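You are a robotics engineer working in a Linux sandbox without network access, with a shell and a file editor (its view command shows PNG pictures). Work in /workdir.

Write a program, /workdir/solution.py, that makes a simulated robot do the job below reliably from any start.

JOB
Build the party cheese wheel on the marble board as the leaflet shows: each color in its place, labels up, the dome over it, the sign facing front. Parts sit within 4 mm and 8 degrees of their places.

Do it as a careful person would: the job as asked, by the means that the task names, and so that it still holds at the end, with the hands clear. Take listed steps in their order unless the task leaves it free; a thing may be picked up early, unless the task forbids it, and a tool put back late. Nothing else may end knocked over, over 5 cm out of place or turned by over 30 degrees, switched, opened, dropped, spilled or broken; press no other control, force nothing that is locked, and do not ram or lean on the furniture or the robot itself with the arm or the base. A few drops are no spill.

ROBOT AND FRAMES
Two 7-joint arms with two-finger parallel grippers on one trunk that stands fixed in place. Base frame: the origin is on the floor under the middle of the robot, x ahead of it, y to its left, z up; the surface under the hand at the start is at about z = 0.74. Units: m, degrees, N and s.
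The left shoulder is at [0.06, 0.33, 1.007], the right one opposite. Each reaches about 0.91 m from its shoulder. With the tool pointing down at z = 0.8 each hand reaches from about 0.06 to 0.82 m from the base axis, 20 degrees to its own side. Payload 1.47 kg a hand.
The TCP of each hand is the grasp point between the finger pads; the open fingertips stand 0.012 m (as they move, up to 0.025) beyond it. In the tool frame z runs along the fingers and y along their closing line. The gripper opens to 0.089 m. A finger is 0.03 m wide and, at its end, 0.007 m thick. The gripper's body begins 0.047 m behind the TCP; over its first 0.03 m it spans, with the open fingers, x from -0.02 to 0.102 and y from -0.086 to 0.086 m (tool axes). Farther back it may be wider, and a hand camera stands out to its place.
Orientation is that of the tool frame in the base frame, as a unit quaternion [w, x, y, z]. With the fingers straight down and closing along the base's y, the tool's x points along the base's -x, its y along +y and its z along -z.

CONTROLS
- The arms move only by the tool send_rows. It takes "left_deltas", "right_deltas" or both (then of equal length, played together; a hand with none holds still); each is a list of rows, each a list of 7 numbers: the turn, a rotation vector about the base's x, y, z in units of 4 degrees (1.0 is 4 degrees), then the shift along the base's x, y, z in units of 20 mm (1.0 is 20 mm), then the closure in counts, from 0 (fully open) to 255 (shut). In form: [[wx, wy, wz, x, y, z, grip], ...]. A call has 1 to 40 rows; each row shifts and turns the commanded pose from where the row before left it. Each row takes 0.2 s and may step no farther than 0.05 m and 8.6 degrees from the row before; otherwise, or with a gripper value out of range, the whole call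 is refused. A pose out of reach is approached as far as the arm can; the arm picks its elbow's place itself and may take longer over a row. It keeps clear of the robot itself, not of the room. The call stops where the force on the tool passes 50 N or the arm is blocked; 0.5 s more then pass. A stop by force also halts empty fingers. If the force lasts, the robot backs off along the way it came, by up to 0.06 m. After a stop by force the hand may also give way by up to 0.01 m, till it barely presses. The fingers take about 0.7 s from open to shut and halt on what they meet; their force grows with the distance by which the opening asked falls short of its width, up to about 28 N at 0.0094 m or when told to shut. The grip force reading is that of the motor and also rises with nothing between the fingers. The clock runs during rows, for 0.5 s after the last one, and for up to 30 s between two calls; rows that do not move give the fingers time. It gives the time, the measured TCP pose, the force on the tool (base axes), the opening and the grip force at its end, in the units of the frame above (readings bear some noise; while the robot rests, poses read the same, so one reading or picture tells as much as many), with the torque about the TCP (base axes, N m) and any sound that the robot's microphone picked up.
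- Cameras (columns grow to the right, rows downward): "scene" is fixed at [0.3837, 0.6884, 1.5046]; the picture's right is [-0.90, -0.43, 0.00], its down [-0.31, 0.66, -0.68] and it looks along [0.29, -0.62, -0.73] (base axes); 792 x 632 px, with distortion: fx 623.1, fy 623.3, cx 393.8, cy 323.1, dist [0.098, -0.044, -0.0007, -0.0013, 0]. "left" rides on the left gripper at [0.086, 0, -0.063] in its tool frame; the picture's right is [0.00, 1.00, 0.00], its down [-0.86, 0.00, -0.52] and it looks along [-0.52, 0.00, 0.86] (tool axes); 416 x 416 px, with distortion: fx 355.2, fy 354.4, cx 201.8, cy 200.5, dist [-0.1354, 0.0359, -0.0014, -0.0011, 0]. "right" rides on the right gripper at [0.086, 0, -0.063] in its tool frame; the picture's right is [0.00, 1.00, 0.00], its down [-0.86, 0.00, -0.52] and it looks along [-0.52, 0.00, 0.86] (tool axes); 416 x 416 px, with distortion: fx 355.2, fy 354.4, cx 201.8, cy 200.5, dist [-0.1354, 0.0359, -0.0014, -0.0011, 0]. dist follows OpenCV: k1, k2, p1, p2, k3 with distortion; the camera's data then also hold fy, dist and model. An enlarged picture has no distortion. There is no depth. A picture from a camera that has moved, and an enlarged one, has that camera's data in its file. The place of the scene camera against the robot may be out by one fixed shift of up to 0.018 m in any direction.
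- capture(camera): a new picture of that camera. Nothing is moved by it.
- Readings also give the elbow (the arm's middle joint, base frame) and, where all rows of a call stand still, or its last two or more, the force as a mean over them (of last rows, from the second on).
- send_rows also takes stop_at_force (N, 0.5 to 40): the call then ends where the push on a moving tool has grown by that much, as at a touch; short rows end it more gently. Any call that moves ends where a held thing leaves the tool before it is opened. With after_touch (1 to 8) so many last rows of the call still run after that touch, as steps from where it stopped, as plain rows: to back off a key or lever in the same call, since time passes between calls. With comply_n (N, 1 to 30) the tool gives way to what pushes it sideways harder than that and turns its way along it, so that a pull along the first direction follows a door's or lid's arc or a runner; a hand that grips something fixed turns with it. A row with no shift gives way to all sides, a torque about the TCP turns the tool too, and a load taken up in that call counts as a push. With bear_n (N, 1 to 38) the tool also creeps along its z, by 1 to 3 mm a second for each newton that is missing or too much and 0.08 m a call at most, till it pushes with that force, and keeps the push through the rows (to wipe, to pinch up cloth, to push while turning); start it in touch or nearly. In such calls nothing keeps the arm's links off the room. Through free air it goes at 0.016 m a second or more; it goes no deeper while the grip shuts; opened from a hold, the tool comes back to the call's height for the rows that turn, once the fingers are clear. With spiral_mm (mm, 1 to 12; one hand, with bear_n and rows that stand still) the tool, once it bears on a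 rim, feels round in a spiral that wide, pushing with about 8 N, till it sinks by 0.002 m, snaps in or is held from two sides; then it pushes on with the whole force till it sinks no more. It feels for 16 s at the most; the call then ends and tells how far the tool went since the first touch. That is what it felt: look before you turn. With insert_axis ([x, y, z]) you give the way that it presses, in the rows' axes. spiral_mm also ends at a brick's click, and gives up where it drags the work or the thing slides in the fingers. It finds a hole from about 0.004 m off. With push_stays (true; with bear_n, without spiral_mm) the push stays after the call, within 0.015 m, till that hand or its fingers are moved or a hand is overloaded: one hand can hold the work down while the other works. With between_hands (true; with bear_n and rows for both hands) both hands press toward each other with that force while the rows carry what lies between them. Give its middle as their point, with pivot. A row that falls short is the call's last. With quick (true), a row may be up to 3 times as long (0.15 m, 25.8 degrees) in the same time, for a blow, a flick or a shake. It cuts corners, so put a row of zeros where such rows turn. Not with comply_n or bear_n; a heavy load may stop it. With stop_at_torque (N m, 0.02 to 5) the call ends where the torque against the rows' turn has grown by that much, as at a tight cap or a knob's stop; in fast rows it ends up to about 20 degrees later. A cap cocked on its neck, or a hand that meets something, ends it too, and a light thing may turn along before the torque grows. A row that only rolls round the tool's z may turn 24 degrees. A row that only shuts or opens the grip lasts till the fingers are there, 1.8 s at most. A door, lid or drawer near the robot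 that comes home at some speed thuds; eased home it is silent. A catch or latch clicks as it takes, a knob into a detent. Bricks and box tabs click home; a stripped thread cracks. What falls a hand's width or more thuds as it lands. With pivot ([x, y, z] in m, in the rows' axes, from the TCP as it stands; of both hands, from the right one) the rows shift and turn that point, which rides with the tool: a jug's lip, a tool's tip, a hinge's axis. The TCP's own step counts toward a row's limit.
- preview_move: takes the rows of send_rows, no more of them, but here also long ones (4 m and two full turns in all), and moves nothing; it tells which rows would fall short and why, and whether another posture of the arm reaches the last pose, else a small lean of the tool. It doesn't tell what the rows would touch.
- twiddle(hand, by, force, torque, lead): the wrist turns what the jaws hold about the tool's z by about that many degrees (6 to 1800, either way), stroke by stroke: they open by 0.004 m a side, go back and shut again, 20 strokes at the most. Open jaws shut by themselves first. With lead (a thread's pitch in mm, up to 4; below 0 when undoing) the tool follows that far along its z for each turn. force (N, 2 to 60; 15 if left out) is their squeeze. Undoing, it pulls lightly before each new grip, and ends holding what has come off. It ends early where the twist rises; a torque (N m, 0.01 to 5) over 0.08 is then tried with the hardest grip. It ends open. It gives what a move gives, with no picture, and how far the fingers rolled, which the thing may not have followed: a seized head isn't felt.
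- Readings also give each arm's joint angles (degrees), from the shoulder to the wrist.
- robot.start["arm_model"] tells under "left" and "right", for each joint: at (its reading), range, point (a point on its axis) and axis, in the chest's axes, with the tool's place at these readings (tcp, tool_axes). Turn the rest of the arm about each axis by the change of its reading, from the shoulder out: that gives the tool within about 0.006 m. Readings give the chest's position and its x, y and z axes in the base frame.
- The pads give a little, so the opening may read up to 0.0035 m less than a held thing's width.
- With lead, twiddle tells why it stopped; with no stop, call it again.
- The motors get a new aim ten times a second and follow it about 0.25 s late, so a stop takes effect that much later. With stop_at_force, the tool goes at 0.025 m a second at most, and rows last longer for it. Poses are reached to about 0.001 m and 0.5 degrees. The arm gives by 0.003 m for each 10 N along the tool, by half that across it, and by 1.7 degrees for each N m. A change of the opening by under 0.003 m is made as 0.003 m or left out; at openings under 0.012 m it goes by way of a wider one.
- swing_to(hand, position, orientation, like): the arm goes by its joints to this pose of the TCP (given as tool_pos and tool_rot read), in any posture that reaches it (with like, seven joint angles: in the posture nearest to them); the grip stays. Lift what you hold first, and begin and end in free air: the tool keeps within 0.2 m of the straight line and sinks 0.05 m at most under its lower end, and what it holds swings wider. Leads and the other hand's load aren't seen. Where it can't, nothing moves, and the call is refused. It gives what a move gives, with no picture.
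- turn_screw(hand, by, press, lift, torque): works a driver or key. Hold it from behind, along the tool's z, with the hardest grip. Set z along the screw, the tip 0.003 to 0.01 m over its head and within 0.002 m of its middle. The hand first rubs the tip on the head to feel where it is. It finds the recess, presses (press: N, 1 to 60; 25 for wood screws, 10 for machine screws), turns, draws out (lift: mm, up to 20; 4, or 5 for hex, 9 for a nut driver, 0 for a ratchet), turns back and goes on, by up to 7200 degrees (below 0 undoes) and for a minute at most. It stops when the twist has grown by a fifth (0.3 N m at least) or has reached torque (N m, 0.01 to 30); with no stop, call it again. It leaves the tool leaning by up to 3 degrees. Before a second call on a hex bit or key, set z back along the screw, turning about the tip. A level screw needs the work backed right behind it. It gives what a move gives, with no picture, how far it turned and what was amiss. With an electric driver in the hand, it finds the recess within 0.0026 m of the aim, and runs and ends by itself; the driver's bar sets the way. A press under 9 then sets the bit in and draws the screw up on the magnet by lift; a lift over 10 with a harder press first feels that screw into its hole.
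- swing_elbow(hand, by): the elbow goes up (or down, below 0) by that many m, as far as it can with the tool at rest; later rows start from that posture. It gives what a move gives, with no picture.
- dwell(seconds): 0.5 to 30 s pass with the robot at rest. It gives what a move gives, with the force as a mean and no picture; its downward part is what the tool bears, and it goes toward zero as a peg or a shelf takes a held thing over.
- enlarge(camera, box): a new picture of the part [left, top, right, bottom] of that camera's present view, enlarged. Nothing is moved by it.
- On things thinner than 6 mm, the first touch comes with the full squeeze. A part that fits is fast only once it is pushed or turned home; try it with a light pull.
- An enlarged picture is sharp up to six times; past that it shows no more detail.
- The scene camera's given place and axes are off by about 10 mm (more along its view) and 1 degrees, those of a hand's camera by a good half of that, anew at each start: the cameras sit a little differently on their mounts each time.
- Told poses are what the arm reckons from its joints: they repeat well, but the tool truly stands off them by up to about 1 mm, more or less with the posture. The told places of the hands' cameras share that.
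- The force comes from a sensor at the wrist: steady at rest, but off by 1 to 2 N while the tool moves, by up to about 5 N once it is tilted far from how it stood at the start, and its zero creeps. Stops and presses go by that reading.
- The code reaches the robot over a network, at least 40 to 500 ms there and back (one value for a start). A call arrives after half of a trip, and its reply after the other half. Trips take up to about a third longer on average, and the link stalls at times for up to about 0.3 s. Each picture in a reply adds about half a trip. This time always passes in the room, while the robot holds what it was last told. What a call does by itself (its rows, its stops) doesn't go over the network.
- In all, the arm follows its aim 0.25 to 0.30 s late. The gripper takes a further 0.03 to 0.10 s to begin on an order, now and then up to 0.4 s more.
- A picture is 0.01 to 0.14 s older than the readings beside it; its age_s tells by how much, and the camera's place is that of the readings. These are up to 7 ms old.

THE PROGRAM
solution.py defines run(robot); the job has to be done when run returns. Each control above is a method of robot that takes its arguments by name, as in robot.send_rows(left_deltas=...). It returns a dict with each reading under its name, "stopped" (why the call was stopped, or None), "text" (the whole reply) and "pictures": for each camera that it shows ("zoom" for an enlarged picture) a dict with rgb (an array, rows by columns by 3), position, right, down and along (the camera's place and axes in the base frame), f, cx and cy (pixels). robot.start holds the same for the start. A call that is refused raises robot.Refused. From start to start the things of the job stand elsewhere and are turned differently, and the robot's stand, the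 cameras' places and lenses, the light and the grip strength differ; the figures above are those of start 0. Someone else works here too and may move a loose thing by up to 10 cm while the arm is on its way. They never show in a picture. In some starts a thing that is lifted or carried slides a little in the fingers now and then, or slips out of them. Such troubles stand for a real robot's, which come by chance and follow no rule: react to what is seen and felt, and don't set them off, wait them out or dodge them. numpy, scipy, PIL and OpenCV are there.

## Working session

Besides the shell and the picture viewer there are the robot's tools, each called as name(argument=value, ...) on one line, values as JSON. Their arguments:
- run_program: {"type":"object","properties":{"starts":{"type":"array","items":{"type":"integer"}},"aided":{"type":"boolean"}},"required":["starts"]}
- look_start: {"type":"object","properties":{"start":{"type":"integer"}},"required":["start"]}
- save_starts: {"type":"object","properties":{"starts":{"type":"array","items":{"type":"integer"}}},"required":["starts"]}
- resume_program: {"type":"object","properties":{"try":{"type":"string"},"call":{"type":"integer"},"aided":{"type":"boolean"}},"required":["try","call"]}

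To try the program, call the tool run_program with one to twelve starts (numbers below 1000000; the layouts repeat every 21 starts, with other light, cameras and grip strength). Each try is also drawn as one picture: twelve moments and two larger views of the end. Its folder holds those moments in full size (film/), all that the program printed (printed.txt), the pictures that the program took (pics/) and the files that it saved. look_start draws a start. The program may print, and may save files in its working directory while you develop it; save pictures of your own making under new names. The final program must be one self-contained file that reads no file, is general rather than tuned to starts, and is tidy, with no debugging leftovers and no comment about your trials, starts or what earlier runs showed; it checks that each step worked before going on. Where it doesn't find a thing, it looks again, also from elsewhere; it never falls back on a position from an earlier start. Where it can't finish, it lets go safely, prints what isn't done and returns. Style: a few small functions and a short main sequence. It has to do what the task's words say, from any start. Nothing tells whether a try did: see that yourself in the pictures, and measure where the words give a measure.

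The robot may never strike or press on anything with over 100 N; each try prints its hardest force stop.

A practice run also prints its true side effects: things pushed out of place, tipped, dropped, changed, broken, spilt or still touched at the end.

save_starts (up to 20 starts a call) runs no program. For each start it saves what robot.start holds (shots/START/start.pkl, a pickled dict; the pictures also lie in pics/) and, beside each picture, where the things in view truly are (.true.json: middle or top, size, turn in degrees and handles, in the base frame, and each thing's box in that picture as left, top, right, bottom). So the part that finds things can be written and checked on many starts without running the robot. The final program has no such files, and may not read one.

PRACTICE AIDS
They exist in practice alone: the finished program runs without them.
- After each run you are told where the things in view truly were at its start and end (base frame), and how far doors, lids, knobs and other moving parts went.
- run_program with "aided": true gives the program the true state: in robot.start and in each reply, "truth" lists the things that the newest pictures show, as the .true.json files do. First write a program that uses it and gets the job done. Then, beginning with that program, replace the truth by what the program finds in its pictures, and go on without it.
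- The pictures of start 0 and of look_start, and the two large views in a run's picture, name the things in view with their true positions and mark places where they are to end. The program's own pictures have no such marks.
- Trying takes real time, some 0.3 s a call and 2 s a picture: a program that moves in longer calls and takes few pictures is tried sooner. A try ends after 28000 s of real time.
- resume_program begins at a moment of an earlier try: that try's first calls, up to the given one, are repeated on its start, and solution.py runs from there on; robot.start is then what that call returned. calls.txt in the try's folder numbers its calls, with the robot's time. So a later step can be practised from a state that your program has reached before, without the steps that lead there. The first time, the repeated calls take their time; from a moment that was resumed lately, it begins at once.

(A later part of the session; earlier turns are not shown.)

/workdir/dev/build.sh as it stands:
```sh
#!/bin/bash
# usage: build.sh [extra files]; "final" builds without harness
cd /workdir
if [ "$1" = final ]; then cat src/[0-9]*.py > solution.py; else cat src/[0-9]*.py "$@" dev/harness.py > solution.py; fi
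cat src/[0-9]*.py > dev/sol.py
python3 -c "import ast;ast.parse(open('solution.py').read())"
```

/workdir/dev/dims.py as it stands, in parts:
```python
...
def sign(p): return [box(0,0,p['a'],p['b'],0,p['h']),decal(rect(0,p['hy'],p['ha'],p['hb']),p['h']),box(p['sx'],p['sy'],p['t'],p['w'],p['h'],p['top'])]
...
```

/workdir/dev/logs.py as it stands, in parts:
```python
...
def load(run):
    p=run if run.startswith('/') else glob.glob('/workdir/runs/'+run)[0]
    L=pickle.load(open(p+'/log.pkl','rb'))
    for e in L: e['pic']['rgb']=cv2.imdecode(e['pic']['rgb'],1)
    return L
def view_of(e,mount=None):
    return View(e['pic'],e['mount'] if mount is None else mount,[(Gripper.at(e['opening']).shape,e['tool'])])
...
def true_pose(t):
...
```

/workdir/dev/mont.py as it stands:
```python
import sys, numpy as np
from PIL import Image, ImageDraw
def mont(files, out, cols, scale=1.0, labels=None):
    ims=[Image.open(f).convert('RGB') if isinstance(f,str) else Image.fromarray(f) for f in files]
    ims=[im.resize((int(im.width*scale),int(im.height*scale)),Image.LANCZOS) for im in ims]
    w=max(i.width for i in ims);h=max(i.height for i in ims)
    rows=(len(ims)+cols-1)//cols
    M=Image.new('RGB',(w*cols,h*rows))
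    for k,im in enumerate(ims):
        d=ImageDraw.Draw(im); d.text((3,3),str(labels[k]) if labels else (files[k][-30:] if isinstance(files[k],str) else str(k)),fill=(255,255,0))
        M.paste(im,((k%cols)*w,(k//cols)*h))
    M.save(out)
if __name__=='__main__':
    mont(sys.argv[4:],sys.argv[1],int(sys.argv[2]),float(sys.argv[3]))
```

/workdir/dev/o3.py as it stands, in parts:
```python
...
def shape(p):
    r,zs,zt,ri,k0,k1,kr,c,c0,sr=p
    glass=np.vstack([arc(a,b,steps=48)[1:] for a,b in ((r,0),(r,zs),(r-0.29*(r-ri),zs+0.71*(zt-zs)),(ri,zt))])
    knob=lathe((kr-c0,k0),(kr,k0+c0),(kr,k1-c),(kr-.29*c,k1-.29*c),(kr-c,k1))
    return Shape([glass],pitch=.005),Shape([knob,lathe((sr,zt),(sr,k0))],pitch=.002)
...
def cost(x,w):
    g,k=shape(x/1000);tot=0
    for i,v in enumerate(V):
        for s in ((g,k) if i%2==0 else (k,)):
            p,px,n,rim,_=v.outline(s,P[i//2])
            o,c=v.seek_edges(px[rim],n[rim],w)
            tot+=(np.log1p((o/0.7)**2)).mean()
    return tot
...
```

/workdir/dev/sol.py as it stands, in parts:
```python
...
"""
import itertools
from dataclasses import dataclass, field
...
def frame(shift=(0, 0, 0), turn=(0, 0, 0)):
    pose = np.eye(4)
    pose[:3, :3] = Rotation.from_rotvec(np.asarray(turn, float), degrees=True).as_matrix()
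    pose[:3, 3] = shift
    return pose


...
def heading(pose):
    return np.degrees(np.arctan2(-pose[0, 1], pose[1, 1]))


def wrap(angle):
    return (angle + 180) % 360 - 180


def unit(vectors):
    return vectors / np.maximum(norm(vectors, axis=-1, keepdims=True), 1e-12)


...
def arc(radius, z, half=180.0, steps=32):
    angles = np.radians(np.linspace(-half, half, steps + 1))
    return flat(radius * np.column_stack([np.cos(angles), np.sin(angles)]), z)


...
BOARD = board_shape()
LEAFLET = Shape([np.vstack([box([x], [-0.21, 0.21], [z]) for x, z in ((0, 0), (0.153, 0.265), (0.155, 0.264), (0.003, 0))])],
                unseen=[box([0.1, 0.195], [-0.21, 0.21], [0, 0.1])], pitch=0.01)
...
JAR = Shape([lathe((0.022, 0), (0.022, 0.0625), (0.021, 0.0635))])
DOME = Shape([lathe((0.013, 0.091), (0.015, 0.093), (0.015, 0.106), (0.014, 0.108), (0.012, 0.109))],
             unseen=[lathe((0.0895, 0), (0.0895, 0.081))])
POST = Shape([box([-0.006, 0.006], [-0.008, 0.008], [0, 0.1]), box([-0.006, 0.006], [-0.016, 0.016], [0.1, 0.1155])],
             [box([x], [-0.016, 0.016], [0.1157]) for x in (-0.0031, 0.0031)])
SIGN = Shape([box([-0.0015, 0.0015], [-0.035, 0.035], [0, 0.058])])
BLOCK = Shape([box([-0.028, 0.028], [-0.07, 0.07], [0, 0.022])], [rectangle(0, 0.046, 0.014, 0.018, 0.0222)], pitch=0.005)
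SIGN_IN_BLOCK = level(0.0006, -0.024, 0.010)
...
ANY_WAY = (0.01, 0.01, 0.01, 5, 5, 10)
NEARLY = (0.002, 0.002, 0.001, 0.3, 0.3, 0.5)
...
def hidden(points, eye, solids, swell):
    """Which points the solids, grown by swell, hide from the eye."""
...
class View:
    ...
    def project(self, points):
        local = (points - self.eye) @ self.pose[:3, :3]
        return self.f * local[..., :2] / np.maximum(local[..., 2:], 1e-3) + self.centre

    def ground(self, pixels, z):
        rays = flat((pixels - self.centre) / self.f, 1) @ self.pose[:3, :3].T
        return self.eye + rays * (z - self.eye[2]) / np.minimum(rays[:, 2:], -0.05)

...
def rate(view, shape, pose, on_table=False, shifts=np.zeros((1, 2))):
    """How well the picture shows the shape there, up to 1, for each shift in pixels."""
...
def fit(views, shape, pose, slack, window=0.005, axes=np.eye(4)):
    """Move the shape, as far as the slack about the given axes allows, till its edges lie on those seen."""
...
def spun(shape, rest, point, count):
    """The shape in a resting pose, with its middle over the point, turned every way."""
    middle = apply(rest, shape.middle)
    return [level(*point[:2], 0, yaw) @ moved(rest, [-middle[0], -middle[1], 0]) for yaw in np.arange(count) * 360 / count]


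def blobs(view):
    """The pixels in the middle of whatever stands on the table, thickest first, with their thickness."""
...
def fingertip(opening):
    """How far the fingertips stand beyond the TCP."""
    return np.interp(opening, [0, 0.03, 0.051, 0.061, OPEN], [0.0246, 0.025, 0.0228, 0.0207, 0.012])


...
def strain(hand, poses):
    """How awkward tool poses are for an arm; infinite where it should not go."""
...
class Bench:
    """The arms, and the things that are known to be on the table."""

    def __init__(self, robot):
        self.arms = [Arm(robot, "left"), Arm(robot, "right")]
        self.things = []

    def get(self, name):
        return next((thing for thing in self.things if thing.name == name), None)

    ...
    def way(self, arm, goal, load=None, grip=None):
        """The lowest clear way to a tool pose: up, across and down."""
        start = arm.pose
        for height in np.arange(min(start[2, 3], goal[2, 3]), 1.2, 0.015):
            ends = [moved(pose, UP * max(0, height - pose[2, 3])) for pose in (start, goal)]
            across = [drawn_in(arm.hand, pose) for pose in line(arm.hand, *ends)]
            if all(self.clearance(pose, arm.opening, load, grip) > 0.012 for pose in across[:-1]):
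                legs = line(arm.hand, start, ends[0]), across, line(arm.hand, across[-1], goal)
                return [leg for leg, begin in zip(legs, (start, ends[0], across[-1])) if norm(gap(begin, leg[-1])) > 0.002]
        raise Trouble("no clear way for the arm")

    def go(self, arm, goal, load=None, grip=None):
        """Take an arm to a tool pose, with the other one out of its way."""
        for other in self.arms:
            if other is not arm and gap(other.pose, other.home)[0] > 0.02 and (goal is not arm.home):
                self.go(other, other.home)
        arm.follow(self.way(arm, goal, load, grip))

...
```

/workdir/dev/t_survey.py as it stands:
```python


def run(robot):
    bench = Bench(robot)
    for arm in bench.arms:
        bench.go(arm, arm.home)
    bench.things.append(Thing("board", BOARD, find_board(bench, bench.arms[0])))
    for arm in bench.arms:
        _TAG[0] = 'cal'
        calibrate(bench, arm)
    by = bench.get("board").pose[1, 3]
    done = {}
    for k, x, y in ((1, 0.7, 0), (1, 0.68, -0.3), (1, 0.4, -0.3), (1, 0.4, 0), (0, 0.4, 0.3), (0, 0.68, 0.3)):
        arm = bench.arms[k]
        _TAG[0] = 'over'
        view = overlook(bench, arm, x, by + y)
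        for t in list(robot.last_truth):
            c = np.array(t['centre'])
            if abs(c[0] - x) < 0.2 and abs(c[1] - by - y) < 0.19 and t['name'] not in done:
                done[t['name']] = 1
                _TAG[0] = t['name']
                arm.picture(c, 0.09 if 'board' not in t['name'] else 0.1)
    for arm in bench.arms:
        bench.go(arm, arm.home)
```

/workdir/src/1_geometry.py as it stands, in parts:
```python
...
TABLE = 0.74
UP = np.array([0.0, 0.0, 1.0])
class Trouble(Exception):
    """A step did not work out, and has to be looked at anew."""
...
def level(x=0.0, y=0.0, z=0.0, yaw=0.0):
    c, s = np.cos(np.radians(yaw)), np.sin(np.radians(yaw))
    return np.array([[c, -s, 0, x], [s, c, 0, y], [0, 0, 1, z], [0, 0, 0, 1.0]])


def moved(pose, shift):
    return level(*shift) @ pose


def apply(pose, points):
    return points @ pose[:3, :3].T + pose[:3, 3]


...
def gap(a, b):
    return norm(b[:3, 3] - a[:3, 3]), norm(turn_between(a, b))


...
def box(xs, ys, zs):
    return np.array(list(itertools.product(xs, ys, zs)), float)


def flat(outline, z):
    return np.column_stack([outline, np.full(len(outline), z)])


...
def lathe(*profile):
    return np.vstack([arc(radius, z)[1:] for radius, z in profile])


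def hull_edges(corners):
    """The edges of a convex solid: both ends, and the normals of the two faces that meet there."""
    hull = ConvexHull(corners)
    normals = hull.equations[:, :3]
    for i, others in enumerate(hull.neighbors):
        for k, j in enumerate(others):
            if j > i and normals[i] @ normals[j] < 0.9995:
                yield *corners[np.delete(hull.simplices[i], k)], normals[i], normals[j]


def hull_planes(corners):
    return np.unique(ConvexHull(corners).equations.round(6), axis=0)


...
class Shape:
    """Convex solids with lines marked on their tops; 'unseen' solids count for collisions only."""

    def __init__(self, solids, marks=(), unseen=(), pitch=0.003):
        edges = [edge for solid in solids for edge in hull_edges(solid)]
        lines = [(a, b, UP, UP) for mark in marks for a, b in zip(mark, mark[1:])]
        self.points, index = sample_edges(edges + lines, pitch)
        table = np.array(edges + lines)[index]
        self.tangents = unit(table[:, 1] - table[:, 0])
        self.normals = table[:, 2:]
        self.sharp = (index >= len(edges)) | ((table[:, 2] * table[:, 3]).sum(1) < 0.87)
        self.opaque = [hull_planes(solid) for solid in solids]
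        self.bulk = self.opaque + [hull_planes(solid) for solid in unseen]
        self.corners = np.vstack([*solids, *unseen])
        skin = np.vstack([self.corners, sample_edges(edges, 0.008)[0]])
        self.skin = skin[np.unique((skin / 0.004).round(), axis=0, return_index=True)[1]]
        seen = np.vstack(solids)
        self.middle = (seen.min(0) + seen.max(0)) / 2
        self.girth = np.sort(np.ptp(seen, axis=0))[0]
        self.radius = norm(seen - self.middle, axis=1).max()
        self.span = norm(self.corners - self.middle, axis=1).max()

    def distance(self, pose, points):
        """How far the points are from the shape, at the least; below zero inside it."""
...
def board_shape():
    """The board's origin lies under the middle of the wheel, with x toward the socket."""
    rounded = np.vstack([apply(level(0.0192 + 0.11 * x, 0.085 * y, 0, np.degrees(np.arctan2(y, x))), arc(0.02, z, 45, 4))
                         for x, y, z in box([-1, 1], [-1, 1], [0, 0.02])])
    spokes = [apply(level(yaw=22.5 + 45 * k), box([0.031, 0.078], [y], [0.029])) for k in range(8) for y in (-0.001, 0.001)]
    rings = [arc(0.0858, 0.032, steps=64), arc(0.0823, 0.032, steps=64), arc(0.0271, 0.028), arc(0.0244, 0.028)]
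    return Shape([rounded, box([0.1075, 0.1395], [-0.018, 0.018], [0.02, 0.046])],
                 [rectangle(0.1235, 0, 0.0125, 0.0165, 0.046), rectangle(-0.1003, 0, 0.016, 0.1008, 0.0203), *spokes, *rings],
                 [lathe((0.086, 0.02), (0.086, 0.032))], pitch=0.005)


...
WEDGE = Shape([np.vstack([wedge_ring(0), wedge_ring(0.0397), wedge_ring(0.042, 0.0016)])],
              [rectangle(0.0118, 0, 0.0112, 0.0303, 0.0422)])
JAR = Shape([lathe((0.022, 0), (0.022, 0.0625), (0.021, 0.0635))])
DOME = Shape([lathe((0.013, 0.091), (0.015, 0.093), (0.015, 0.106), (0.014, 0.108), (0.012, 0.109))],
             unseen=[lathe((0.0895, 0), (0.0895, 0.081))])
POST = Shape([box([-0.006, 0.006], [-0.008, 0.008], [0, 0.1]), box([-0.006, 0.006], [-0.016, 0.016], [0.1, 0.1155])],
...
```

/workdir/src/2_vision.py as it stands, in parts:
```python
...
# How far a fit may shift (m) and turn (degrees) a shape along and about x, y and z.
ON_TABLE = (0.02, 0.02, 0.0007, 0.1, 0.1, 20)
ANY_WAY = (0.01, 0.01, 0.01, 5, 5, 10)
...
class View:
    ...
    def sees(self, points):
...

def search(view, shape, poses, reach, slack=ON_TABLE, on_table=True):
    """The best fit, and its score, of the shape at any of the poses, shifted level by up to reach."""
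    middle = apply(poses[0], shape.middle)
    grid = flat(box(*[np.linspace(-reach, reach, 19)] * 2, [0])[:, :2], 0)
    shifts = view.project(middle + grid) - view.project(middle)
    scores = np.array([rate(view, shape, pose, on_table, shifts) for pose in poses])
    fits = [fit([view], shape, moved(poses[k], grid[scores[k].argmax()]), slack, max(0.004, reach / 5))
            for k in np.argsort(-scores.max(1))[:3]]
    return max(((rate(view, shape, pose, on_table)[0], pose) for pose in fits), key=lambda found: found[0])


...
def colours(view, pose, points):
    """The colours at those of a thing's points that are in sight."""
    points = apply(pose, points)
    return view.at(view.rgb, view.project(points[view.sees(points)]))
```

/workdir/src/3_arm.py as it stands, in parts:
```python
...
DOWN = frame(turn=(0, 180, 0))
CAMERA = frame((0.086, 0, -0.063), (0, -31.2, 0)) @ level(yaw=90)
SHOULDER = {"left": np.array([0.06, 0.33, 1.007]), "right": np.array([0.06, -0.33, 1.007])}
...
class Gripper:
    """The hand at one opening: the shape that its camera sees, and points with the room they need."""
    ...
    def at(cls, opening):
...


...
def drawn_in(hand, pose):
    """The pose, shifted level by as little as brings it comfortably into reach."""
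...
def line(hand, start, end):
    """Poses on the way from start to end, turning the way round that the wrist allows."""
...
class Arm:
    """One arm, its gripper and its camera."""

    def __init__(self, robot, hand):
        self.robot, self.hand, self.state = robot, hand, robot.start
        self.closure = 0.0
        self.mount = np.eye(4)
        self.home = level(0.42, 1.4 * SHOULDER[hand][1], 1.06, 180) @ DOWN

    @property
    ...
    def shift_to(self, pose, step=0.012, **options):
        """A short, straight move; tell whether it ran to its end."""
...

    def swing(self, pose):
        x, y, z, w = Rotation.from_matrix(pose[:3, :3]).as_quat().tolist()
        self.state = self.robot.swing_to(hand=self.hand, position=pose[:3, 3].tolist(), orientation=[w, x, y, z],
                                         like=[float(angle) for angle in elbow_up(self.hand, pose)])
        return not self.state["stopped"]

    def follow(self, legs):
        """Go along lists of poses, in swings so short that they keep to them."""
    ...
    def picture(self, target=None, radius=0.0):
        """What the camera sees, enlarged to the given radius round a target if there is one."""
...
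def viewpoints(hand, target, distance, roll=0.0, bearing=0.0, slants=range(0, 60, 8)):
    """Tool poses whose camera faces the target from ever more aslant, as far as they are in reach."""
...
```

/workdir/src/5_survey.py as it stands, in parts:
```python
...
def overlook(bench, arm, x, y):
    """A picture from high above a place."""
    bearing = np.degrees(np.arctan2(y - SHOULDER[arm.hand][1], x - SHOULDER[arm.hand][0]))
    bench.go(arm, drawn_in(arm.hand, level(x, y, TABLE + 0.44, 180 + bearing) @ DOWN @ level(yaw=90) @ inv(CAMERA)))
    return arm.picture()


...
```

View /workdir/dev/m1.png

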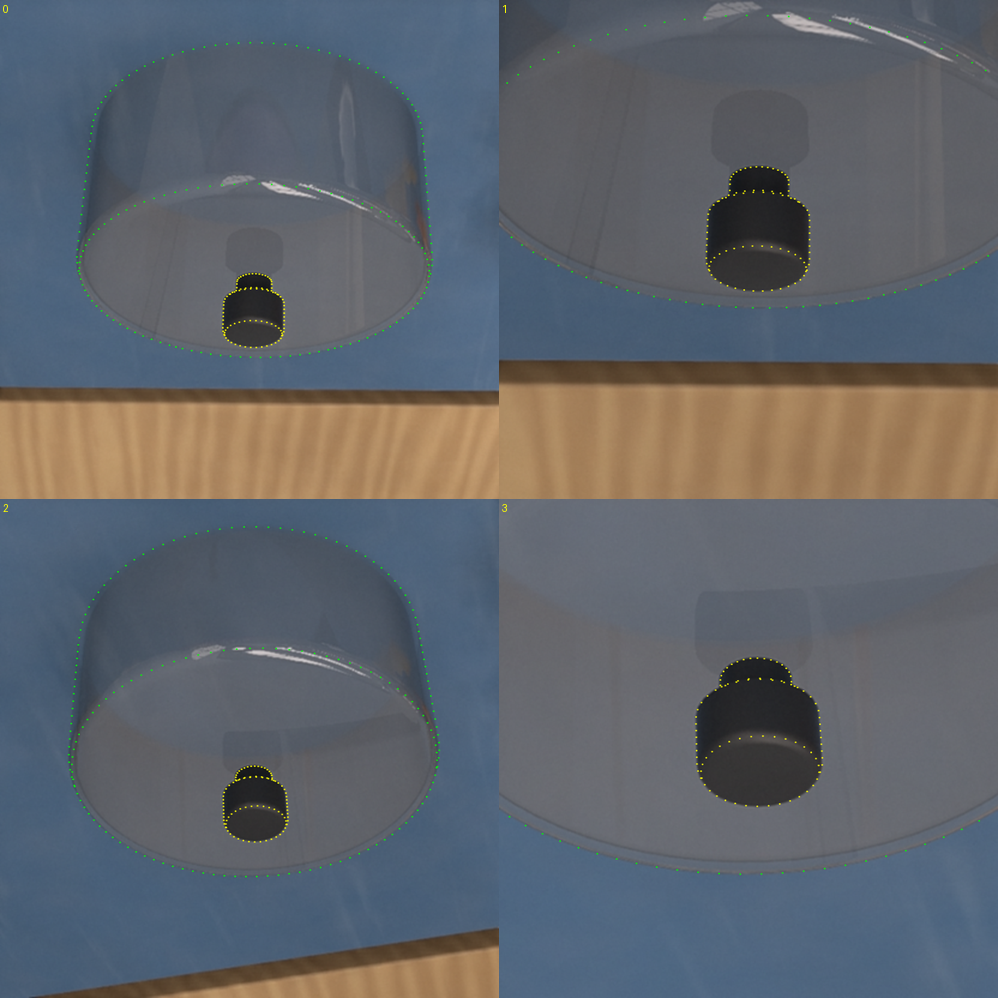

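```bash
cd /workdir && python3 - <<'EOF'
p='/workdir/src/1_geometry.py'
s=open(p).read()
s=s.replace('''def hull_edges(corners):''','''def drum(radius, bottom, top, rounding):
    shoulder = np.radians([0, 22.5, 45, 67.5, 90])
    return lathe((radius, bottom), *zip(radius - rounding * (1 - np.cos(shoulder)), top - rounding * (1 - np.sin(shoulder))))


def hull_edges(corners):''')
s=s.replace('''    """Convex solids with lines marked on their tops; 'unseen' solids count for collisions only."""

    def __init__(self, solids, marks=(), unseen=(), pitch=0.003):
        edges = [edge for solid in solids for edge in hull_edges(solid)]''','''    """Convex solids with lines marked on their tops. Clear solids hide nothing; unseen ones only take up room."""

    def __init__(self, solids, marks=(), clear=(), unseen=(), pitch=0.003):
        edges = [edge for solid in (*solids, *clear) for edge in hull_edges(solid)]''')
s=s.replace('''        self.bulk = self.opaque + [hull_planes(solid) for solid in unseen]
        self.corners = np.vstack([*solids, *unseen])''','''        self.bulk = self.opaque + [hull_planes(solid) for solid in (*clear, *unseen)]
        self.corners = np.vstack([*solids, *clear, *unseen])''')
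s=s.replace('''        seen = np.vstack(solids)
''','''        seen = np.vstack([*solids, *clear])
''')
s=s.replace('''                 [lathe((0.086, 0.02), (0.086, 0.032))], pitch=0.005)''','''                 unseen=[lathe((0.086, 0.02), (0.086, 0.032))], pitch=0.005)''')
s=s.replace('''DOME = Shape([lathe((0.013, 0.091), (0.015, 0.093), (0.015, 0.106), (0.014, 0.108), (0.012, 0.109))],
             unseen=[lathe((0.0895, 0), (0.0895, 0.081))])''','''DOME = Shape([drum(0.015, 0.0917, 0.109, 0.003)], clear=[drum(0.0899, 0, 0.081, 0.0075)], pitch=0.008)''')
open(p,'w').write(s)

p='/workdir/src/2_vision.py'
s=open(p).read()
s=s.replace("ON_TABLE = (0.02, 0.02, 0.0007, 0.1, 0.1, 20)","ON_TABLE = (0.02, 0.02, 0.0002, 0.1, 0.1, 20)")
s=s.replace('''def search(view, shape, poses, reach, slack=ON_TABLE, on_table=True):''','''def search(view, shape, poses, reach, slack=ON_TABLE, on_table=False):''')
open(p,'w').write(s)

p='/workdir/src/3_arm.py'
s=open(p).read()
s=s.replace('''        self.closure = 0.0
''','''        self.closure = 0.0
        self.load = self.grip = None
''')
s=s.replace('''    """One arm, its gripper and its camera."""''','''    """One arm, its gripper and its camera. The grip is the tool's pose in the frame of the load."""''')
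s=s.replace('''    def swing(self, pose):''','''    def aim(self, pose, point):
        """Shift to a pose, and then finely, till a point that rides on the tool is where that pose puts it."""
        arrived = self.shift_to(pose)
        for _ in range(3):
            error = apply(pose, point) - apply(self.pose, point)
            if not arrived or norm(error) < 0.00025:
                break
            arrived = self.shift_to(moved(self.pose, error))
        if not arrived:
            raise Trouble("the hand was stopped")

    def lower(self, depth):
        """Go straight down; tell whether that went without a touch."""
        return self.shift_to(moved(self.pose, -depth * UP), 0.005, stop_at_force=5)

    def rise(self, height):
        if not self.shift_to(moved(self.pose, height * UP)):
            raise Trouble("the hand was stopped as it rose")

    def swing(self, pose):''')
open(p,'w').write(s)
EOF
cat > src/4_bench.py <<'EOF'


# ---------------------------------------------------------------- the table and the ways over it

@dataclass(eq=False)
class Thing:
    name: str
    shape: Shape
    pose: np.ndarray
    tints: list = field(default_factory=list)

    @property
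    def middle(self):
        return apply(self.pose, self.shape.middle)

    @property
    def upright(self):
        return self.pose[2, 2] > 0.95


class Bench:
    """The arms, and the things that are known to be on the table."""

    def __init__(self, robot):
        self.arms = [Arm(robot, "left"), Arm(robot, "right")]
        self.things = []

    def get(self, name):
        return next((thing for thing in self.things if thing.name == name), None)

    def forget(self, *things):
        self.things = [thing for thing in self.things if thing not in things]

    def nearest_arm(self, point):
        return self.arms[int(point[1] < 0)]

    def screened(self, view, but=None):
        """The view, with all known things but one as blocks to its sight."""
        view.screens[1:] = [(thing.shape, thing.pose) for thing in self.things if thing is not but]
        return view

    def clearance(self, tool, opening, load=None, grip=None):
        """The room round the hand at a tool pose, leaving out the load; with a grip, also round the load."""
        hand = Gripper.at(opening)
        points, room = apply(tool, hand.points), hand.room
        if grip is not None:
            points = np.vstack([points, apply(tool @ inv(grip), load.shape.skin)])
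            room = np.r_[room, np.zeros(len(load.shape.skin))]
        gaps = [(points[:, 2] - TABLE - room).min()]
        for thing in self.things:
            if thing is not load and norm(points - thing.middle, axis=1).min() < thing.shape.span + 0.05:
                gaps.append((thing.shape.distance(thing.pose, points) - room).min())
                gaps.append(hand.shape.distance(tool, apply(thing.pose, thing.shape.skin)).min())
        return min(gaps)

    def is_clear(self, arm, tool):
        return self.clearance(tool, arm.opening, arm.load, arm.grip) > 0.012

    def way(self, arm, goal):
        """The lowest clear way to a tool pose: up, across and down."""
        start = arm.pose
        for height in np.arange(min(start[2, 3], goal[2, 3]), 1.2, 0.015):
            ends = [moved(pose, UP * max(0, height - pose[2, 3])) for pose in (start, goal)]
            across = [drawn_in(arm.hand, pose) for pose in line(arm.hand, *ends)]
            if all(self.is_clear(arm, pose) for pose in across[:-1]):
                legs = line(arm.hand, start, ends[0]), across, line(arm.hand, across[-1], goal)
                return [leg for leg, begin in zip(legs, (start, ends[0], across[-1])) if norm(gap(begin, leg[-1])) > 0.002]
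        raise Trouble("there is no clear way for the arm")

    def park(self, arm):
        if gap(arm.pose, arm.home)[0] > 0.02:
            arm.follow(self.way(arm, arm.home))

    def go(self, arm, goal):
        """Take an arm to a tool pose, with the other one out of its way."""
        self.park(self.arms[1 - self.arms.index(arm)])
        arm.follow(self.way(arm, goal))

    def face(self, arm, target, distance, **how):
        """Aim the camera at the target; tell whether there was a pose for that."""
        for pose in viewpoints(arm.hand, target, distance, **how):
            if self.clearance(pose, arm.opening) > 0.03:
                self.go(arm, pose)
                return True
        return False

    def overlook(self, arm, x, y):
        """A picture from high above a place."""
        bearing = np.degrees(np.arctan2(y - SHOULDER[arm.hand][1], x - SHOULDER[arm.hand][0]))
        self.go(arm, drawn_in(arm.hand, level(x, y, TABLE + 0.44, 180 + bearing) @ DOWN @ level(yaw=90) @ inv(CAMERA)))
        return arm.picture()
EOF
cat > dev/o4.py <<'EOF'
from logs import *
import sys
TOP=flat(np.array([(x,y) for x in np.arange(-0.02,0.0031,0.002) for y in np.arange(-0.018,0.0181,0.002) if abs(y)<0.0075+0.41*(x+0.02)]),0.042)
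LAB=box(np.linspace(.0075,.016,7),np.linspace(-.014,.014,15),[.042])
D={}
for s in sys.argv[1:]:
    L=load(s)
    for k,e in enumerate(L):
        if e['tag'] in ('','cal'): continue
        v=view_of(e)
        for t in e['truth']:
            if 'cheese piece' in t['name']:
                pose=true_pose(t)[1]
                if not v.sees(apply(pose,WEDGE.skin)).all(): continue
                sc,pose=search(v,WEDGE,[pose],.005)
                if sc<.6: continue
                top=colours(v,pose,TOP); lab=colours(v,pose,LAB)
                white=lab[np.argsort(lab.sum(1))[-30:]].mean(0)
                top=top[np.argsort(top.sum(1))[8:30]].mean(0)
                D.setdefault(t['name'].split()[0],[]).append((s,k,top/white,white))
for n,l in D.items():
    print(n)
    for s,k,c,w in l: print('   ',s,k,c.round(2),w.round())
EOF
dev/build.sh dev/t_survey.py; cd dev; python3 o4.py 009_start0 009_start7
```

```text
edam
    009_start0 9 [0.83 0.46 0.48] [201. 175. 164.]
    009_start0 10 [0.83 0.43 0.46] [222. 205. 191.]
    009_start0 13 [0.98 0.78 0.81] [211. 181. 171.]
    009_start0 20 [0.8  0.27 0.31] [202. 174. 163.]
    009_start7 21 [0.76 0.14 0.19] [231. 218. 210.]
    009_start7 22 [0.77 0.14 0.18] [243. 243. 233.]
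smoked
    009_start0 9 [0.57 0.4  0.32] [191. 176. 163.]
    009_start0 11 [0.55 0.39 0.31] [202. 187. 174.]
    009_start0 26 [0.57 0.42 0.34] [209. 198. 186.]
    009_start7 24 [0.66 0.5  0.42] [248. 236. 221.]
    009_start7 26 [0.64 0.48 0.4 ] [230. 222. 209.]
swiss
    009_start0 13 [0.92 0.84 0.45] [209. 190. 163.]
    009_start0 14 [0.9  0.81 0.4 ] [211. 195. 179.]
    009_start0 20 [0.91 0.82 0.39] [210. 192. 166.]
    009_start7 19 [0.98 0.91 0.58] [228. 226. 202.]
    009_start7 20 [0.97 0.89 0.54] [242. 243. 232.]
wine
    009_start0 13 [0.52 0.41 0.53] [187. 172. 163.]
    009_start0 15 [0.44 0.32 0.45] [211. 196. 182.]
    009_start7 9 [0.53 0.41 0.52] [218. 215. 215.]
    009_start7 12 [0.49 0.38 0.49] [254. 254. 248.]
    009_start7 15 [0.53 0.4  0.52] [227. 223. 224.]
sage
    009_start0 20 [0.45 0.59 0.4 ] [193. 184. 167.]
    009_start0 21 [0.46 0.59 0.42] [213. 204. 186.]
    009_start0 22 [0.43 0.56 0.39] [226. 211. 196.]
    009_start7 9 [0.51 0.63 0.45] [215. 223. 208.]
    009_start7 11 [0.47 0.6  0.42] [237. 238. 228.]
    009_start7 19 [0.53 0.66 0.47] [212. 223. 209.]
    009_start7 21 [0.61 0.71 0.56] [219. 229. 217.]
pepper
    009_start0 21 [0.24 0.23 0.23] [209. 195. 183.]
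    009_start0 23 [0.33 0.32 0.33] [184. 177. 168.]
    009_start0 25 [0.32 0.32 0.33] [230. 221. 208.]
    009_start0 26 [0.36 0.36 0.38] [199. 192. 182.]
    009_start7 21 [0.36 0.36 0.36] [228. 229. 221.]
    009_start7 23 [0.36 0.35 0.35] [253. 253. 245.]
    009_start7 24 [0.58 0.57 0.57] [247. 241. 230.]
brie
    009_start0 23 [0.92 0.92 0.94] [177. 170. 162.]
    009_start0 26 [0.88 0.88 0.89] [195. 188. 179.]
    009_start0 27 [0.85 0.86 0.87] [188. 182. 171.]
    009_start7 9 [0.95 0.95 0.95] [220. 220. 211.]
    009_start7 10 [0.91 0.91 0.92] [224. 224. 213.]
    009_start7 24 [0.99 0.97 0.97] [245. 241. 230.]
cheddar
    009_start0 23 [0.88 0.57 0.33] [187. 171. 158.]
    009_start0 24 [0.89 0.55 0.32] [211. 202. 190.]
    009_start0 26 [0.89 0.58 0.35] [207. 189. 175.]
    009_start7 21 [0.87 0.53 0.19] [226. 214. 196.]
    009_start7 24 [1.01 0.87 0.77] [252. 240. 220.]
    009_start7 25 [1.01 0.83 0.71] [246. 237. 223.]
```

```bash
cd /workdir && cat > src/5_survey.py <<'EOF'


# ---------------------------------------------------------------- finding things

# The cheeses in the leaflet's order: the pocket's angle from the socket, and the top's colour against the label's.
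CHEESES = {"swiss": (45, (0.79, 0.62, 0.12)), "pepper": (0, (0.03, 0.03, 0.03)), "cheddar": (-45, (0.74, 0.25, 0.03)),
           "sage": (-90, (0.14, 0.27, 0.11)), "brie": (-135, (0.72, 0.72, 0.73)), "edam": (180, (0.55, 0.01, 0.02)),
           "smoked": (135, (0.25, 0.11, 0.06)), "wine": (90, (0.12, 0.04, 0.13))}
PARTS = {**dict.fromkeys(CHEESES, WEDGE), "jar": JAR, "dome": DOME, "post": POST, "sign": SIGN}
LOOKOUTS = [(0.74, 0.34), (0.44, 0.32), (0.44, 0), (0.74, 0), (0.74, -0.32), (0.44, -0.3),
            (0.6, -0.46), (0.84, -0.45), (0.58, -0.16), (0.58, 0.17), (0.6, 0.5), (0.84, 0.47)]
JAR_LABEL = 125


def lying(shape, down):
    """The pose in which a shape rests on the table with this direction of its own pointing down."""
    axis = np.cross(down, -UP) if abs(down[2]) < 1 else np.array([1.0, 0, 0])
    pose = frame(turn=unit(axis) * np.degrees(np.arccos(-unit(np.array(down, float))[2])))
    return moved(pose, UP * (TABLE - apply(pose, shape.corners)[:, 2].min()))


RESTS = {shape: [lying(shape, down) for down in downs] for shape, downs in {
    WEDGE: [(0, 0, -1), (0, 0, 1), (-0.383, 0.924, 0), (-0.383, -0.924, 0), (1, 0, 0), (-1, 0, 0)],
    JAR: [(0, 0, -1), (0, 0, 1), (1, 0, 0)], DOME: [(0, 0, -1)], BLOCK: [(0, 0, -1)],
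    POST: [(0, 0, -1), (1, 0, 0), (0, 0.997, -0.08)], SIGN: [(1, 0, 0), (-1, 0, 0)]}.items()}


def find_board(bench, arm):
    for x, y in ((0.62, -0.04), (0.55, 0.1), (0.55, -0.2), (0.45, 0)):
        view = bench.overlook(arm, x, y)
        for pixel, _ in itertools.islice(blobs(view), 4):
            poses = spun(BOARD, level(z=TABLE), view.ground(pixel[None], TABLE + 0.02)[0], 36)
            score, pose = search(view, BOARD, poses, 0.045, ANY_WAY)
            if score > 0.55:
                bench.forget(bench.get("board"))
                bench.things.append(Thing("board", BOARD, level(*pose[:2, 3], TABLE, heading(pose))))
                return
    raise Trouble("the board was not found")


def find_leaflet(bench, arm):
    """The leaflet stands behind the board."""
    behind = [bench.get("board").pose @ level(0.215, 0, 0, yaw) for yaw in range(-12, 13, 3)]
    for distance in (0.55, 0.62, 0.48):
        if bench.face(arm, apply(behind[4], LEAFLET.middle * [0.6, 0, 0.6]), distance, slants=range(32, 60, 8)):
            score, pose = search(arm.picture(), LEAFLET, behind, 0.06)
            note("leaflet", score, pose)
            if score > 0.5:
                bench.things.append(Thing("leaflet", LEAFLET, pose))
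                return
    raise Trouble("the leaflet was not found")


def calibrate(bench, arm):
    """Find how the camera sits on the hand, from views of the board from several sides; tell whether they agree."""
    board, marks, sightings = bench.get("board"), BOARD.skin[::5], []
    for distance, roll in ((0.32, 0), (0.34, 100), (0.28, 30), (0.34, -100)):
        if bench.face(arm, board.middle, distance, roll=roll):
            view = arm.picture(board.middle, 0.18)
            score, pose = search(view, BOARD, [board.pose], 0.027, ANY_WAY)
            if score > 0.55:
                sightings.append((view.told, apply(inv(view.pose) @ fit([view], BOARD, pose, ANY_WAY, 0.002), marks)))

    def misfit(values):
        mount, place = frame(values[:3], values[3:6]), level(*values[6:8], TABLE, values[8])
        pairs = [(apply(inv(told @ mount) @ place, marks), seen) for told, seen in sightings]
        angles = np.array([a[:, :2] / a[:, 2:] - b[:, :2] / b[:, 2:] for a, b in pairs])
        return np.r_[angles.ravel() / 0.01, values[:3] / 0.008, values[3:6] / 0.5]

    if len(sightings) < 3:
        return False
    result = least_squares(misfit, np.r_[np.zeros(6), board.pose[:2, 3], heading(board.pose)], x_scale="jac")
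    note("mount", arm.hand, len(sightings), result.x, result.fun.std())
    if result.fun.std() > 0.5:
        return False
    arm.mount, board.pose = frame(result.x[:3], result.x[3:6]), level(*result.x[6:8], TABLE, result.x[8])
    return True


def get_ready(bench):
    """Find the board and the leaflet, and calibrate both cameras."""
    for arm in bench.arms:
        bench.park(arm)
    find_board(bench, bench.arms[1])
    for arm in bench.arms[::-1]:
        if not calibrate(bench, arm):
            find_board(bench, arm)
            if not calibrate(bench, arm):
                raise Trouble(f"the {arm.hand} camera could not be calibrated")
    find_leaflet(bench, bench.arms[0])


def note_tint(view, wedge):
    """Keep the colour of a wedge's top, in linear light and against the white of its label."""
    top = box(np.linspace(-0.02, 0.003, 10), np.linspace(-1, 1, 9), [0.042])
    top[:, 1] *= 0.0157 + 0.41 * top[:, 0]
    top, label = (colours(view, wedge.pose, points) for points in
                  (top, box(np.linspace(0.0075, 0.016, 7), np.linspace(-0.014, 0.014, 15), [0.042])))
    if len(top) > 50 and len(label) > 60 and unit(view.eye - wedge.middle) @ wedge.pose[:3, 2] > 0.4:
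        wedge.tints.append((top[np.argsort(top.sum(1))[6:22]].mean(0) / label[np.argsort(-label.sum(1))[:25]].mean(0)) ** 2.2)


def name_wedges(bench):
    """Give each cheese's name to the wedge whose colour suits it best. A sheen adds white to a colour."""
    wedges = [thing for thing in bench.things if thing.shape is WEDGE]
    misfits = np.full((len(wedges), len(CHEESES)), 0.15)
    for misfit, wedge in zip(misfits, wedges):
        wedge.name = "wedge"
        if wedge.tints:
            excess = min(wedge.tints, key=sum) - np.array([colour for _, colour in CHEESES.values()])
            sheen = excess.mean(1).clip(0)
            misfit[:] = norm(excess - sheen[:, None], axis=1) + 0.15 * sheen
    for row, column in zip(*linear_sum_assignment(misfits)):
        if misfits[row, column] < misfits[row].min() + 0.1:
            wedges[row].name = list(CHEESES)[column]


def turn_sign_by_its_writing(view, sign):
    """Make the sign's x point away from its written side."""
    sight = unit(view.eye - sign.middle) @ sign.pose[:3, 0]
    face = colours(view, sign.pose, box([0.0015 * np.sign(sight)], np.linspace(-0.028, 0.028, 30), np.linspace(0.015, 0.052, 20)))
    if abs(sight) > 0.2 and len(face) > 300:
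        ink = (face[:, 0] < 0.7 * np.percentile(face[:, 0], 75)).mean()
        note("ink", sight, ink)
        if (ink > 0.05) != (sight < 0):
            sign.pose = sign.pose @ level(yaw=180)


def turn_jar_by_its_label(bench, jar):
    """Look at the jar from three sides, and make its x point to the middle of its label."""
    arm, angles = bench.nearest_arm(jar.middle), np.arange(0, 360, 2)
    outward = flat(np.column_stack([np.cos(np.radians(angles)), np.sin(np.radians(angles))]), 0)
    white, weight = np.zeros(len(angles)), np.zeros(len(angles))
    for bearing in (-60, 0, 60):
        if bench.face(arm, jar.middle, 0.28, bearing=bearing, roll=-bearing / 2, slants=(36, 44, 28, 52)):
            view = locate(bench, arm, jar)
            band = apply(level(*jar.pose[:3, 3]), 0.0222 * outward + np.linspace(0.025, 0.037, 7)[:, None, None] * UP)
            facing = (unit((view.eye - band[0]) * [1, 1, 0]) * outward).sum(1)
            seen = (facing > 0.3) * view.sees(band[0]) * view.sees(band[-1]) * facing
            shade = np.percentile(view.at(view.rgb, view.project(band))[..., 1], 80, axis=0)
            white += seen * shade / np.median(colours(view, jar.pose, arc(0.012, 0.0635))[:, 1])
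            weight += seen
            note("jarband", bearing, (shade * (seen > 0))[::3].round().astype(int).tolist(), np.median(colours(view, jar.pose, arc(0.012, 0.0635)), axis=0))
    white = np.where(weight > 0, white / np.maximum(weight, 1e-9), np.nan)
    votes = np.nan_to_num(np.clip(white - np.nanmean(np.nanpercentile(white, [10, 90])), -0.2, 0.2))
    match = np.clip(JAR_LABEL / 2 - np.abs(wrap(angles[:, None] - angles)), -4, 4) @ votes
    jar.pose = level(*jar.pose[:3, 3], angles[match.argmax()])
    note("jar label", jar.pose)


def lacking(bench):
    names = {thing.name for thing in bench.things}
    return [name for name in PARTS if name not in names]


def is_known(bench, view, pixel):
    """Whether the pixel shows the hand or a known thing."""
    point = view.ground(pixel[None], TABLE + 0.001)
    shapes = [view.screens[0]] + [(thing.shape, thing.pose) for thing in bench.things]
    return any(hidden(apply(inv(pose), point), apply(inv(pose), view.eye), shape.bulk, 0.006)[0] for shape, pose in shapes)


def identify(view, point, fallen):
    """The shape that best explains what a picture shows in line with a point: score, shape and pose."""
    pixel, found = view.project(point)[None], []
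    for shape, rests in RESTS.items():
        for rest in rests if fallen else rests[:shape is not SIGN]:
            count = 1 if shape in (JAR, DOME) and abs(rest[2, 2]) > 0.9 else 24
            poses = spun(shape, rest, view.ground(pixel, apply(rest, shape.middle)[2])[0], count)
            score, pose = search(view, shape, poses, min(0.012 + 0.4 * shape.radius, 0.045), on_table=True)
            found.append((score, shape, pose))
    return max(found, key=lambda candidate: candidate[0])


def take_in(bench, view, shape, pose):
    """Add a thing that has been found, in place of an older sighting of it."""
    name = {WEDGE: "wedge", BLOCK: "block"}.get(shape) or next(name for name in PARTS if PARTS[name] is shape)
    thing = Thing(name, shape, pose)
    bench.forget(bench.get(name) if shape is not WEDGE else None)
    bench.things.append(thing)
    if shape is WEDGE:
        note_tint(view, thing)
    elif shape is SIGN:
        turn_sign_by_its_writing(view, thing)
    elif shape is BLOCK and not bench.get("sign"):
        score, pose = search(bench.screened(view), SIGN, [pose @ SIGN_IN_BLOCK], 0.008, NEARLY)
        note("sign in block", score)
        if score > 0.45:
            take_in(bench, view, SIGN, pose)


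def scan(bench, x, y, fallen):
    """Look down on a place, and closer at whatever is new there."""
    arm = bench.nearest_arm((x, y))
    view = bench.overlook(arm, x, y)
    for pixel, thickness in itertools.islice(blobs(view), 80):
        if thickness > 0.008 and (np.abs(pixel - view.size / 2) < 0.45 * view.size).all() and not is_known(bench, view, pixel):
            point = view.ground(pixel[None], TABLE + 0.03)[0]
            if identify(view, point, fallen)[0] > 0.4:
                close = bench.screened(arm.picture(point, 0.075 + 0.3 * thickness))
                score, shape, pose = identify(close, point, fallen)
                note("identified", point, thickness, score, shape, pose)
                if score > 0.6:
                    take_in(bench, close, shape, pose)
    for thing in bench.things:
        if thing.shape is WEDGE and rate(bench.screened(view, thing), WEDGE, thing.pose)[0] > 0.5:
            note_tint(view, thing)
    name_wedges(bench)


def survey(bench):
    """Look over the whole table, and from further places for what is still lacking."""
    for count, (x, y) in enumerate(LOOKOUTS):
        if count < 6 or lacking(bench):
            scan(bench, x, y + bench.get("board").pose[1, 3], fallen=False)


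def look_for(bench, name, near):
    """Look for a lost part, however it may lie, beginning near a point."""
    places = [(x, y + bench.get("board").pose[1, 3]) for x, y in LOOKOUTS]
    for x, y in [near[:2], *sorted(places, key=lambda place: norm(place - near[:2]))]:
        scan(bench, x, y, fallen=True)
        if bench.get(name):
            return
    raise Trouble("it was not found")


def locate(bench, arm, thing):
    """Measure a thing anew in a picture from where the hand is, and return that picture."""
    view = bench.screened(arm.picture(thing.middle, thing.shape.radius + 0.02), thing)
    poses = [thing.pose @ level(yaw=yaw) for yaw in ((0,) if thing.shape in (JAR, DOME) else (0, -12, 12))]
    score, pose = search(view, thing.shape, poses, 0.012)
    note("locate", thing, score, pose)
    if score < 0.45:
        bench.forget(thing, bench.get("block") if thing.shape is SIGN else None)
        raise Trouble("it is no longer where it was")
    thing.pose = level(*pose[:3, 3], heading(thing.pose)) if thing.shape in (JAR, DOME) and thing.upright else pose
    return view
EOF
cat > src/6_plan.py <<'EOF'


# ---------------------------------------------------------------- choosing a grip

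SPARE = 0.012
HOVER = 0.055


def pinches(shape, headings, width, heights, centre=(0, 0), asides=(0,), leans=range(-180, 180, 15), cost=0.0):
    """Grips on a line of contact that runs up a shape: the tool's pose in its frame, the width and a cost."""
    tip, hand = fingertip(width), Gripper.at(width + SPARE).shape
    contact = box(centre[:1], centre[1:], np.linspace(*heights, 40))
    anchors = np.linspace(heights[0] + 0.004, heights[1] - 0.004, round(np.ptp(heights) / 0.008) + 1)
    for lean, z, aside in itertools.product(leans, anchors, asides):
        tilted = DOWN @ frame(turn=(0, lean, 0)) @ level(aside, 0, 0.006 - tip)
        poses = [level(*centre, z, yaw) @ tilted for yaw in headings]
        x, _, along = apply(inv(poses[0]), contact).T
        covered = np.ptp(heights) * ((np.abs(x) < 0.0135) & (along < tip - 0.001) & (along > tip - 0.035)).mean()
        if covered > 0.007 and hand.distance(poses[0], shape.skin).min() > 0.003:
            yield from ((pose, width, cost + 0.6 * max(0.02 / covered - 1, 0) + 0.2 * (aside / 0.009) ** 2) for pose in poses)


@functools.cache
def grips_for(shape):
    if shape is WEDGE:
        grips = [*pinches(WEDGE, (90, -90), 0.052, (0, 0.04), asides=(0, -0.0045, 0.0045, -0.009, 0.009))]
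        for side in (1, -1):
            grips += pinches(WEDGE, (22.5 * side, 180 + 22.5 * side), 0.053, (0, 0.04), (0.0105, -0.0043 * side),
                             leans=range(-45, 46, 15), cost=1.0)
    elif shape is JAR:
        grips = pinches(JAR, range(0, 360, 15), 0.044, (0.002, 0.0625))
    elif shape is DOME:
        grips = pinches(DOME, range(0, 360, 15), 0.03, (0.092, 0.107), leans=range(-30, 46, 15))
    elif shape is POST:
        grips = [*pinches(POST, (0, 180), 0.032, (0.1, 0.1155)), *pinches(POST, (90, -90), 0.012, (0.085, 0.1155), cost=1.0)]
    else:
        grips = [*pinches(SIGN, (0, 180), 0.07, (0.025, 0.058)), *pinches(SIGN, (90, -90), 0.003, (0.03, 0.058), cost=2.0)]
    return tuple(np.array(column) for column in zip(*grips))


def reach_costs(bench, shape, pose):
    """What each grip on a shape at this pose costs each arm, heeding the table but no other thing."""
    grips, widths, costs = grips_for(shape)
    tools = pose @ grips
    lowest = tools[:, 2, 3].copy()
    for width in np.unique(widths):
        lowest[widths == width] += (tools[widths == width, 2, :3] @ Gripper.at(width).shape.corners.T).min(1)
    lean = np.degrees(np.arcsin(tools[:, 2, 0].clip(-1, 1)))
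    costs = np.where(lowest > TABLE + 0.0005, costs / 2 + ((lean - 15) / 40) ** 2, np.inf)
    return np.concatenate([costs + np.maximum(strain(arm.hand, tools), strain(arm.hand, moved(tools, HOVER * UP)))
                           for arm in bench.arms])


def crowding(bench, thing, tool, width):
    """The cost of the other things being near to the hand as it grips or lets go at a tool pose."""
    room = np.inf
    for height, opening in ((0, width), (0, width + SPARE), (0.02, width + SPARE), (HOVER, width + SPARE)):
        room = min(room, bench.clearance(moved(tool, height * UP), opening, thing))
        if room < 0.0004:
            return np.inf
    return max(0.0, 1 - room / 0.008) ** 2


def free_spots(bench, thing):
    """Places on the table with room to put a thing down: near to it, between the arms and before each."""
    spots = box(np.arange(0.4, 0.75, 0.02), np.arange(-0.4, 0.41, 0.02), [TABLE + 0.02])
    room = np.min([np.minimum(other.shape.distance(other.pose, spots), other.shape.distance(other.pose, spots - 0.015 * UP))
                   for other in bench.things if other is not thing], axis=0)
    worth = np.minimum(room - thing.shape.radius, 0.04) * 6
    return [spots[np.argmax(worth - norm(spots[:, :2] - near, axis=1))] for near in (thing.middle[:2], (0.45, 0), (0.5, 0.22), (0.5, -0.22))]


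def stopovers(bench, thing, rests):
    poses = [pose for spot in free_spots(bench, thing) for rest in rests for pose in spun(thing.shape, rest, spot, 12)]
    if thing.shape is SIGN and bench.get("block"):
        poses += [bench.get("block").pose @ SIGN_IN_BLOCK @ level(yaw=yaw) for yaw in (0, 180)]
    return poses


def cheapest(costs, goals):
    """The cheapest chain of moves from pose 0 to one of the goals, as (from, to, column), and its cost."""
    ahead = np.where(np.isin(np.arange(len(costs)), goals), 0.0, np.inf)
    moves = {}
    for _ in range(3 if len(costs) > len(goals) + 1 else 1):
        arrivals = costs + ahead[:, None]
        totals = costs + arrivals.min(0) + 4
        for start in np.flatnonzero(totals.min(1) < ahead):
            column = totals[start].argmin()
            ahead[start], moves[start] = totals[start, column], (start, arrivals[:, column].argmin(), column)
    chain = [moves[0]] if 0 in moves else []
    while chain and chain[-1][1] in moves:
        chain.append(moves[chain[-1][1]])
    return chain, ahead[0]


def plan(bench, thing, goals):
    """The first move toward one of the goals, by way of the table if need be: arm, grip, width and where to."""
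    grips, widths, _ = grips_for(thing.shape)
    stops = stopovers(bench, thing, RESTS[thing.shape][:1 if thing.upright else 5])
    for poses, limit in (([thing.pose, *goals], 10), ([thing.pose, *goals, *stops], np.inf)):
        costs, checked = np.array([reach_costs(bench, thing.shape, pose) for pose in poses]), set()
        while True:
            chain, total = cheapest(costs, range(1, len(goals) + 1))
            if not total < limit:
                break
            unchecked = {(at, column % len(grips)) for *ends, column in chain for at in ends} - checked
            if not unchecked:
                arm, index = divmod(chain[0][2], len(grips))
                note("plan", thing, bench.arms[arm].hand, len(chain), total, len(checked), widths[index], thing.pose @ grips[index], poses[chain[0][1]])
                return bench.arms[arm], grips[index], widths[index], poses[chain[0][1]]
            for at, index in unchecked:
                costs[at, index::len(grips)] += crowding(bench, thing, poses[at] @ grips[index], widths[index])
            checked |= unchecked
    raise Trouble("no grip takes it there")
EOF
sed -i 's/^import itertools$/import functools\nimport itertools/' src/1_geometry.py
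cat > dev/notes.py <<'EOF'


# ================================================================ DEV NOTES
_NOTES = []
_NAMES = {WEDGE: 'WEDGE', JAR: 'JAR', DOME: 'DOME', POST: 'POST', SIGN: 'SIGN', BLOCK: 'BLOCK', BOARD: 'BOARD'}
def _fmt(a):
    if isinstance(a, Thing): return a.name
    if isinstance(a, Shape): return _NAMES.get(a, '?')
    if isinstance(a, np.ndarray) and a.shape == (4, 4):
        if a[2, 2] < -0.3 and a[2, 3] > 0: return f"<{a[0,3]*1000:.1f} {a[1,3]*1000:.1f} {a[2,3]*1000:.1f} yaw {heading(a):.1f} lean {np.degrees(np.arcsin(np.clip(a[2,0],-1,1))):.0f}/{np.degrees(np.arcsin(np.clip(a[2,1],-1,1))):.0f}>"
        return f"<{a[0,3]*1000:.1f} {a[1,3]*1000:.1f} {a[2,3]*1000:.1f} yaw {heading(a):.1f} tilt {np.degrees(np.arccos(np.clip(a[2,2],-1,1))):.1f}>"
    if isinstance(a, np.ndarray): return str(a.round(4).tolist())
    if isinstance(a, float): return f"{a:.4g}"
    return str(a)
def note(*args):
    g = globals()
    line = (f"[c{g['_R'].calls} p{len(g['_LOG'])-1}] " if '_R' in g else '') + ' '.join(_fmt(a) for a in args)
    _NOTES.append(line)
    if '_R' not in g and not g.get('QUIET'): print(line)
EOF
cat > dev/build.sh <<'EOF'
#!/bin/bash
# usage: build.sh [extra files]; "final" builds without harness
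cd /workdir
if [ "$1" = final ]; then cat src/[0-9]*.py | grep -v '^ *note(' > solution.py; else cat src/[0-9]*.py dev/notes.py "$@" dev/harness.py > solution.py; fi
cat src/[0-9]*.py dev/notes.py > dev/sol.py
python3 -c "import ast;ast.parse(open('solution.py').read())"
EOF
dev/build.sh; cd dev; cat > o5.py <<'EOF'
from logs import *
import json,time,sol,sys
class R: start={}
for sh in (WEDGE,JAR,DOME,POST,SIGN):
    t=time.time();print(sol._fmt(sh),len(grips_for(sh)[0]),time.time()-t)
print([ (sol._fmt(k),[round(r[2,3]-TABLE,4) for r in v]) for k,v in RESTS.items()])
# side grip check
for side in (1,-1):
    p=level(0.0105,-0.0043*side,0,22.5*side); l=apply(inv(p),WEDGE.corners); print(l[:,1].min(),l[:,1].max(),l[l[:,1].argmin()],l[l[:,1].argmax()])
EOF
python3 o5.py
```

```text
WEDGE 1592 0.15657353401184082
JAR 4608 0.10830211639404297
DOME 432 0.021622419357299805
POST 328 0.04624199867248535
SIGN 464 0.04342389106750488
[('WEDGE', [np.float64(0.0), np.float64(0.042), np.float64(0.0187), np.float64(0.0187), np.float64(0.026), np.float64(0.026)]), ('JAR', [np.float64(0.0), np.float64(0.0635), np.float64(0.022)]), ('DOME', [np.float64(0.0)]), ('BLOCK', [np.float64(0.0)]), ('POST', [np.float64(0.0), np.float64(0.006), np.float64(0.008)]), ('SIGN', [np.float64(0.0015), np.float64(0.0015)])]
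-0.026436347611213794 0.026717482829981536 [ 6.27162566e-05 -2.64363476e-02  0.00000000e+00] [-0.02844057  0.02671748  0.        ]
-0.026717482829981536 0.026436347611213794 [-0.02844057 -0.02671748  0.        ] [6.27162566e-05 2.64363476e-02 0.00000000e+00]
```

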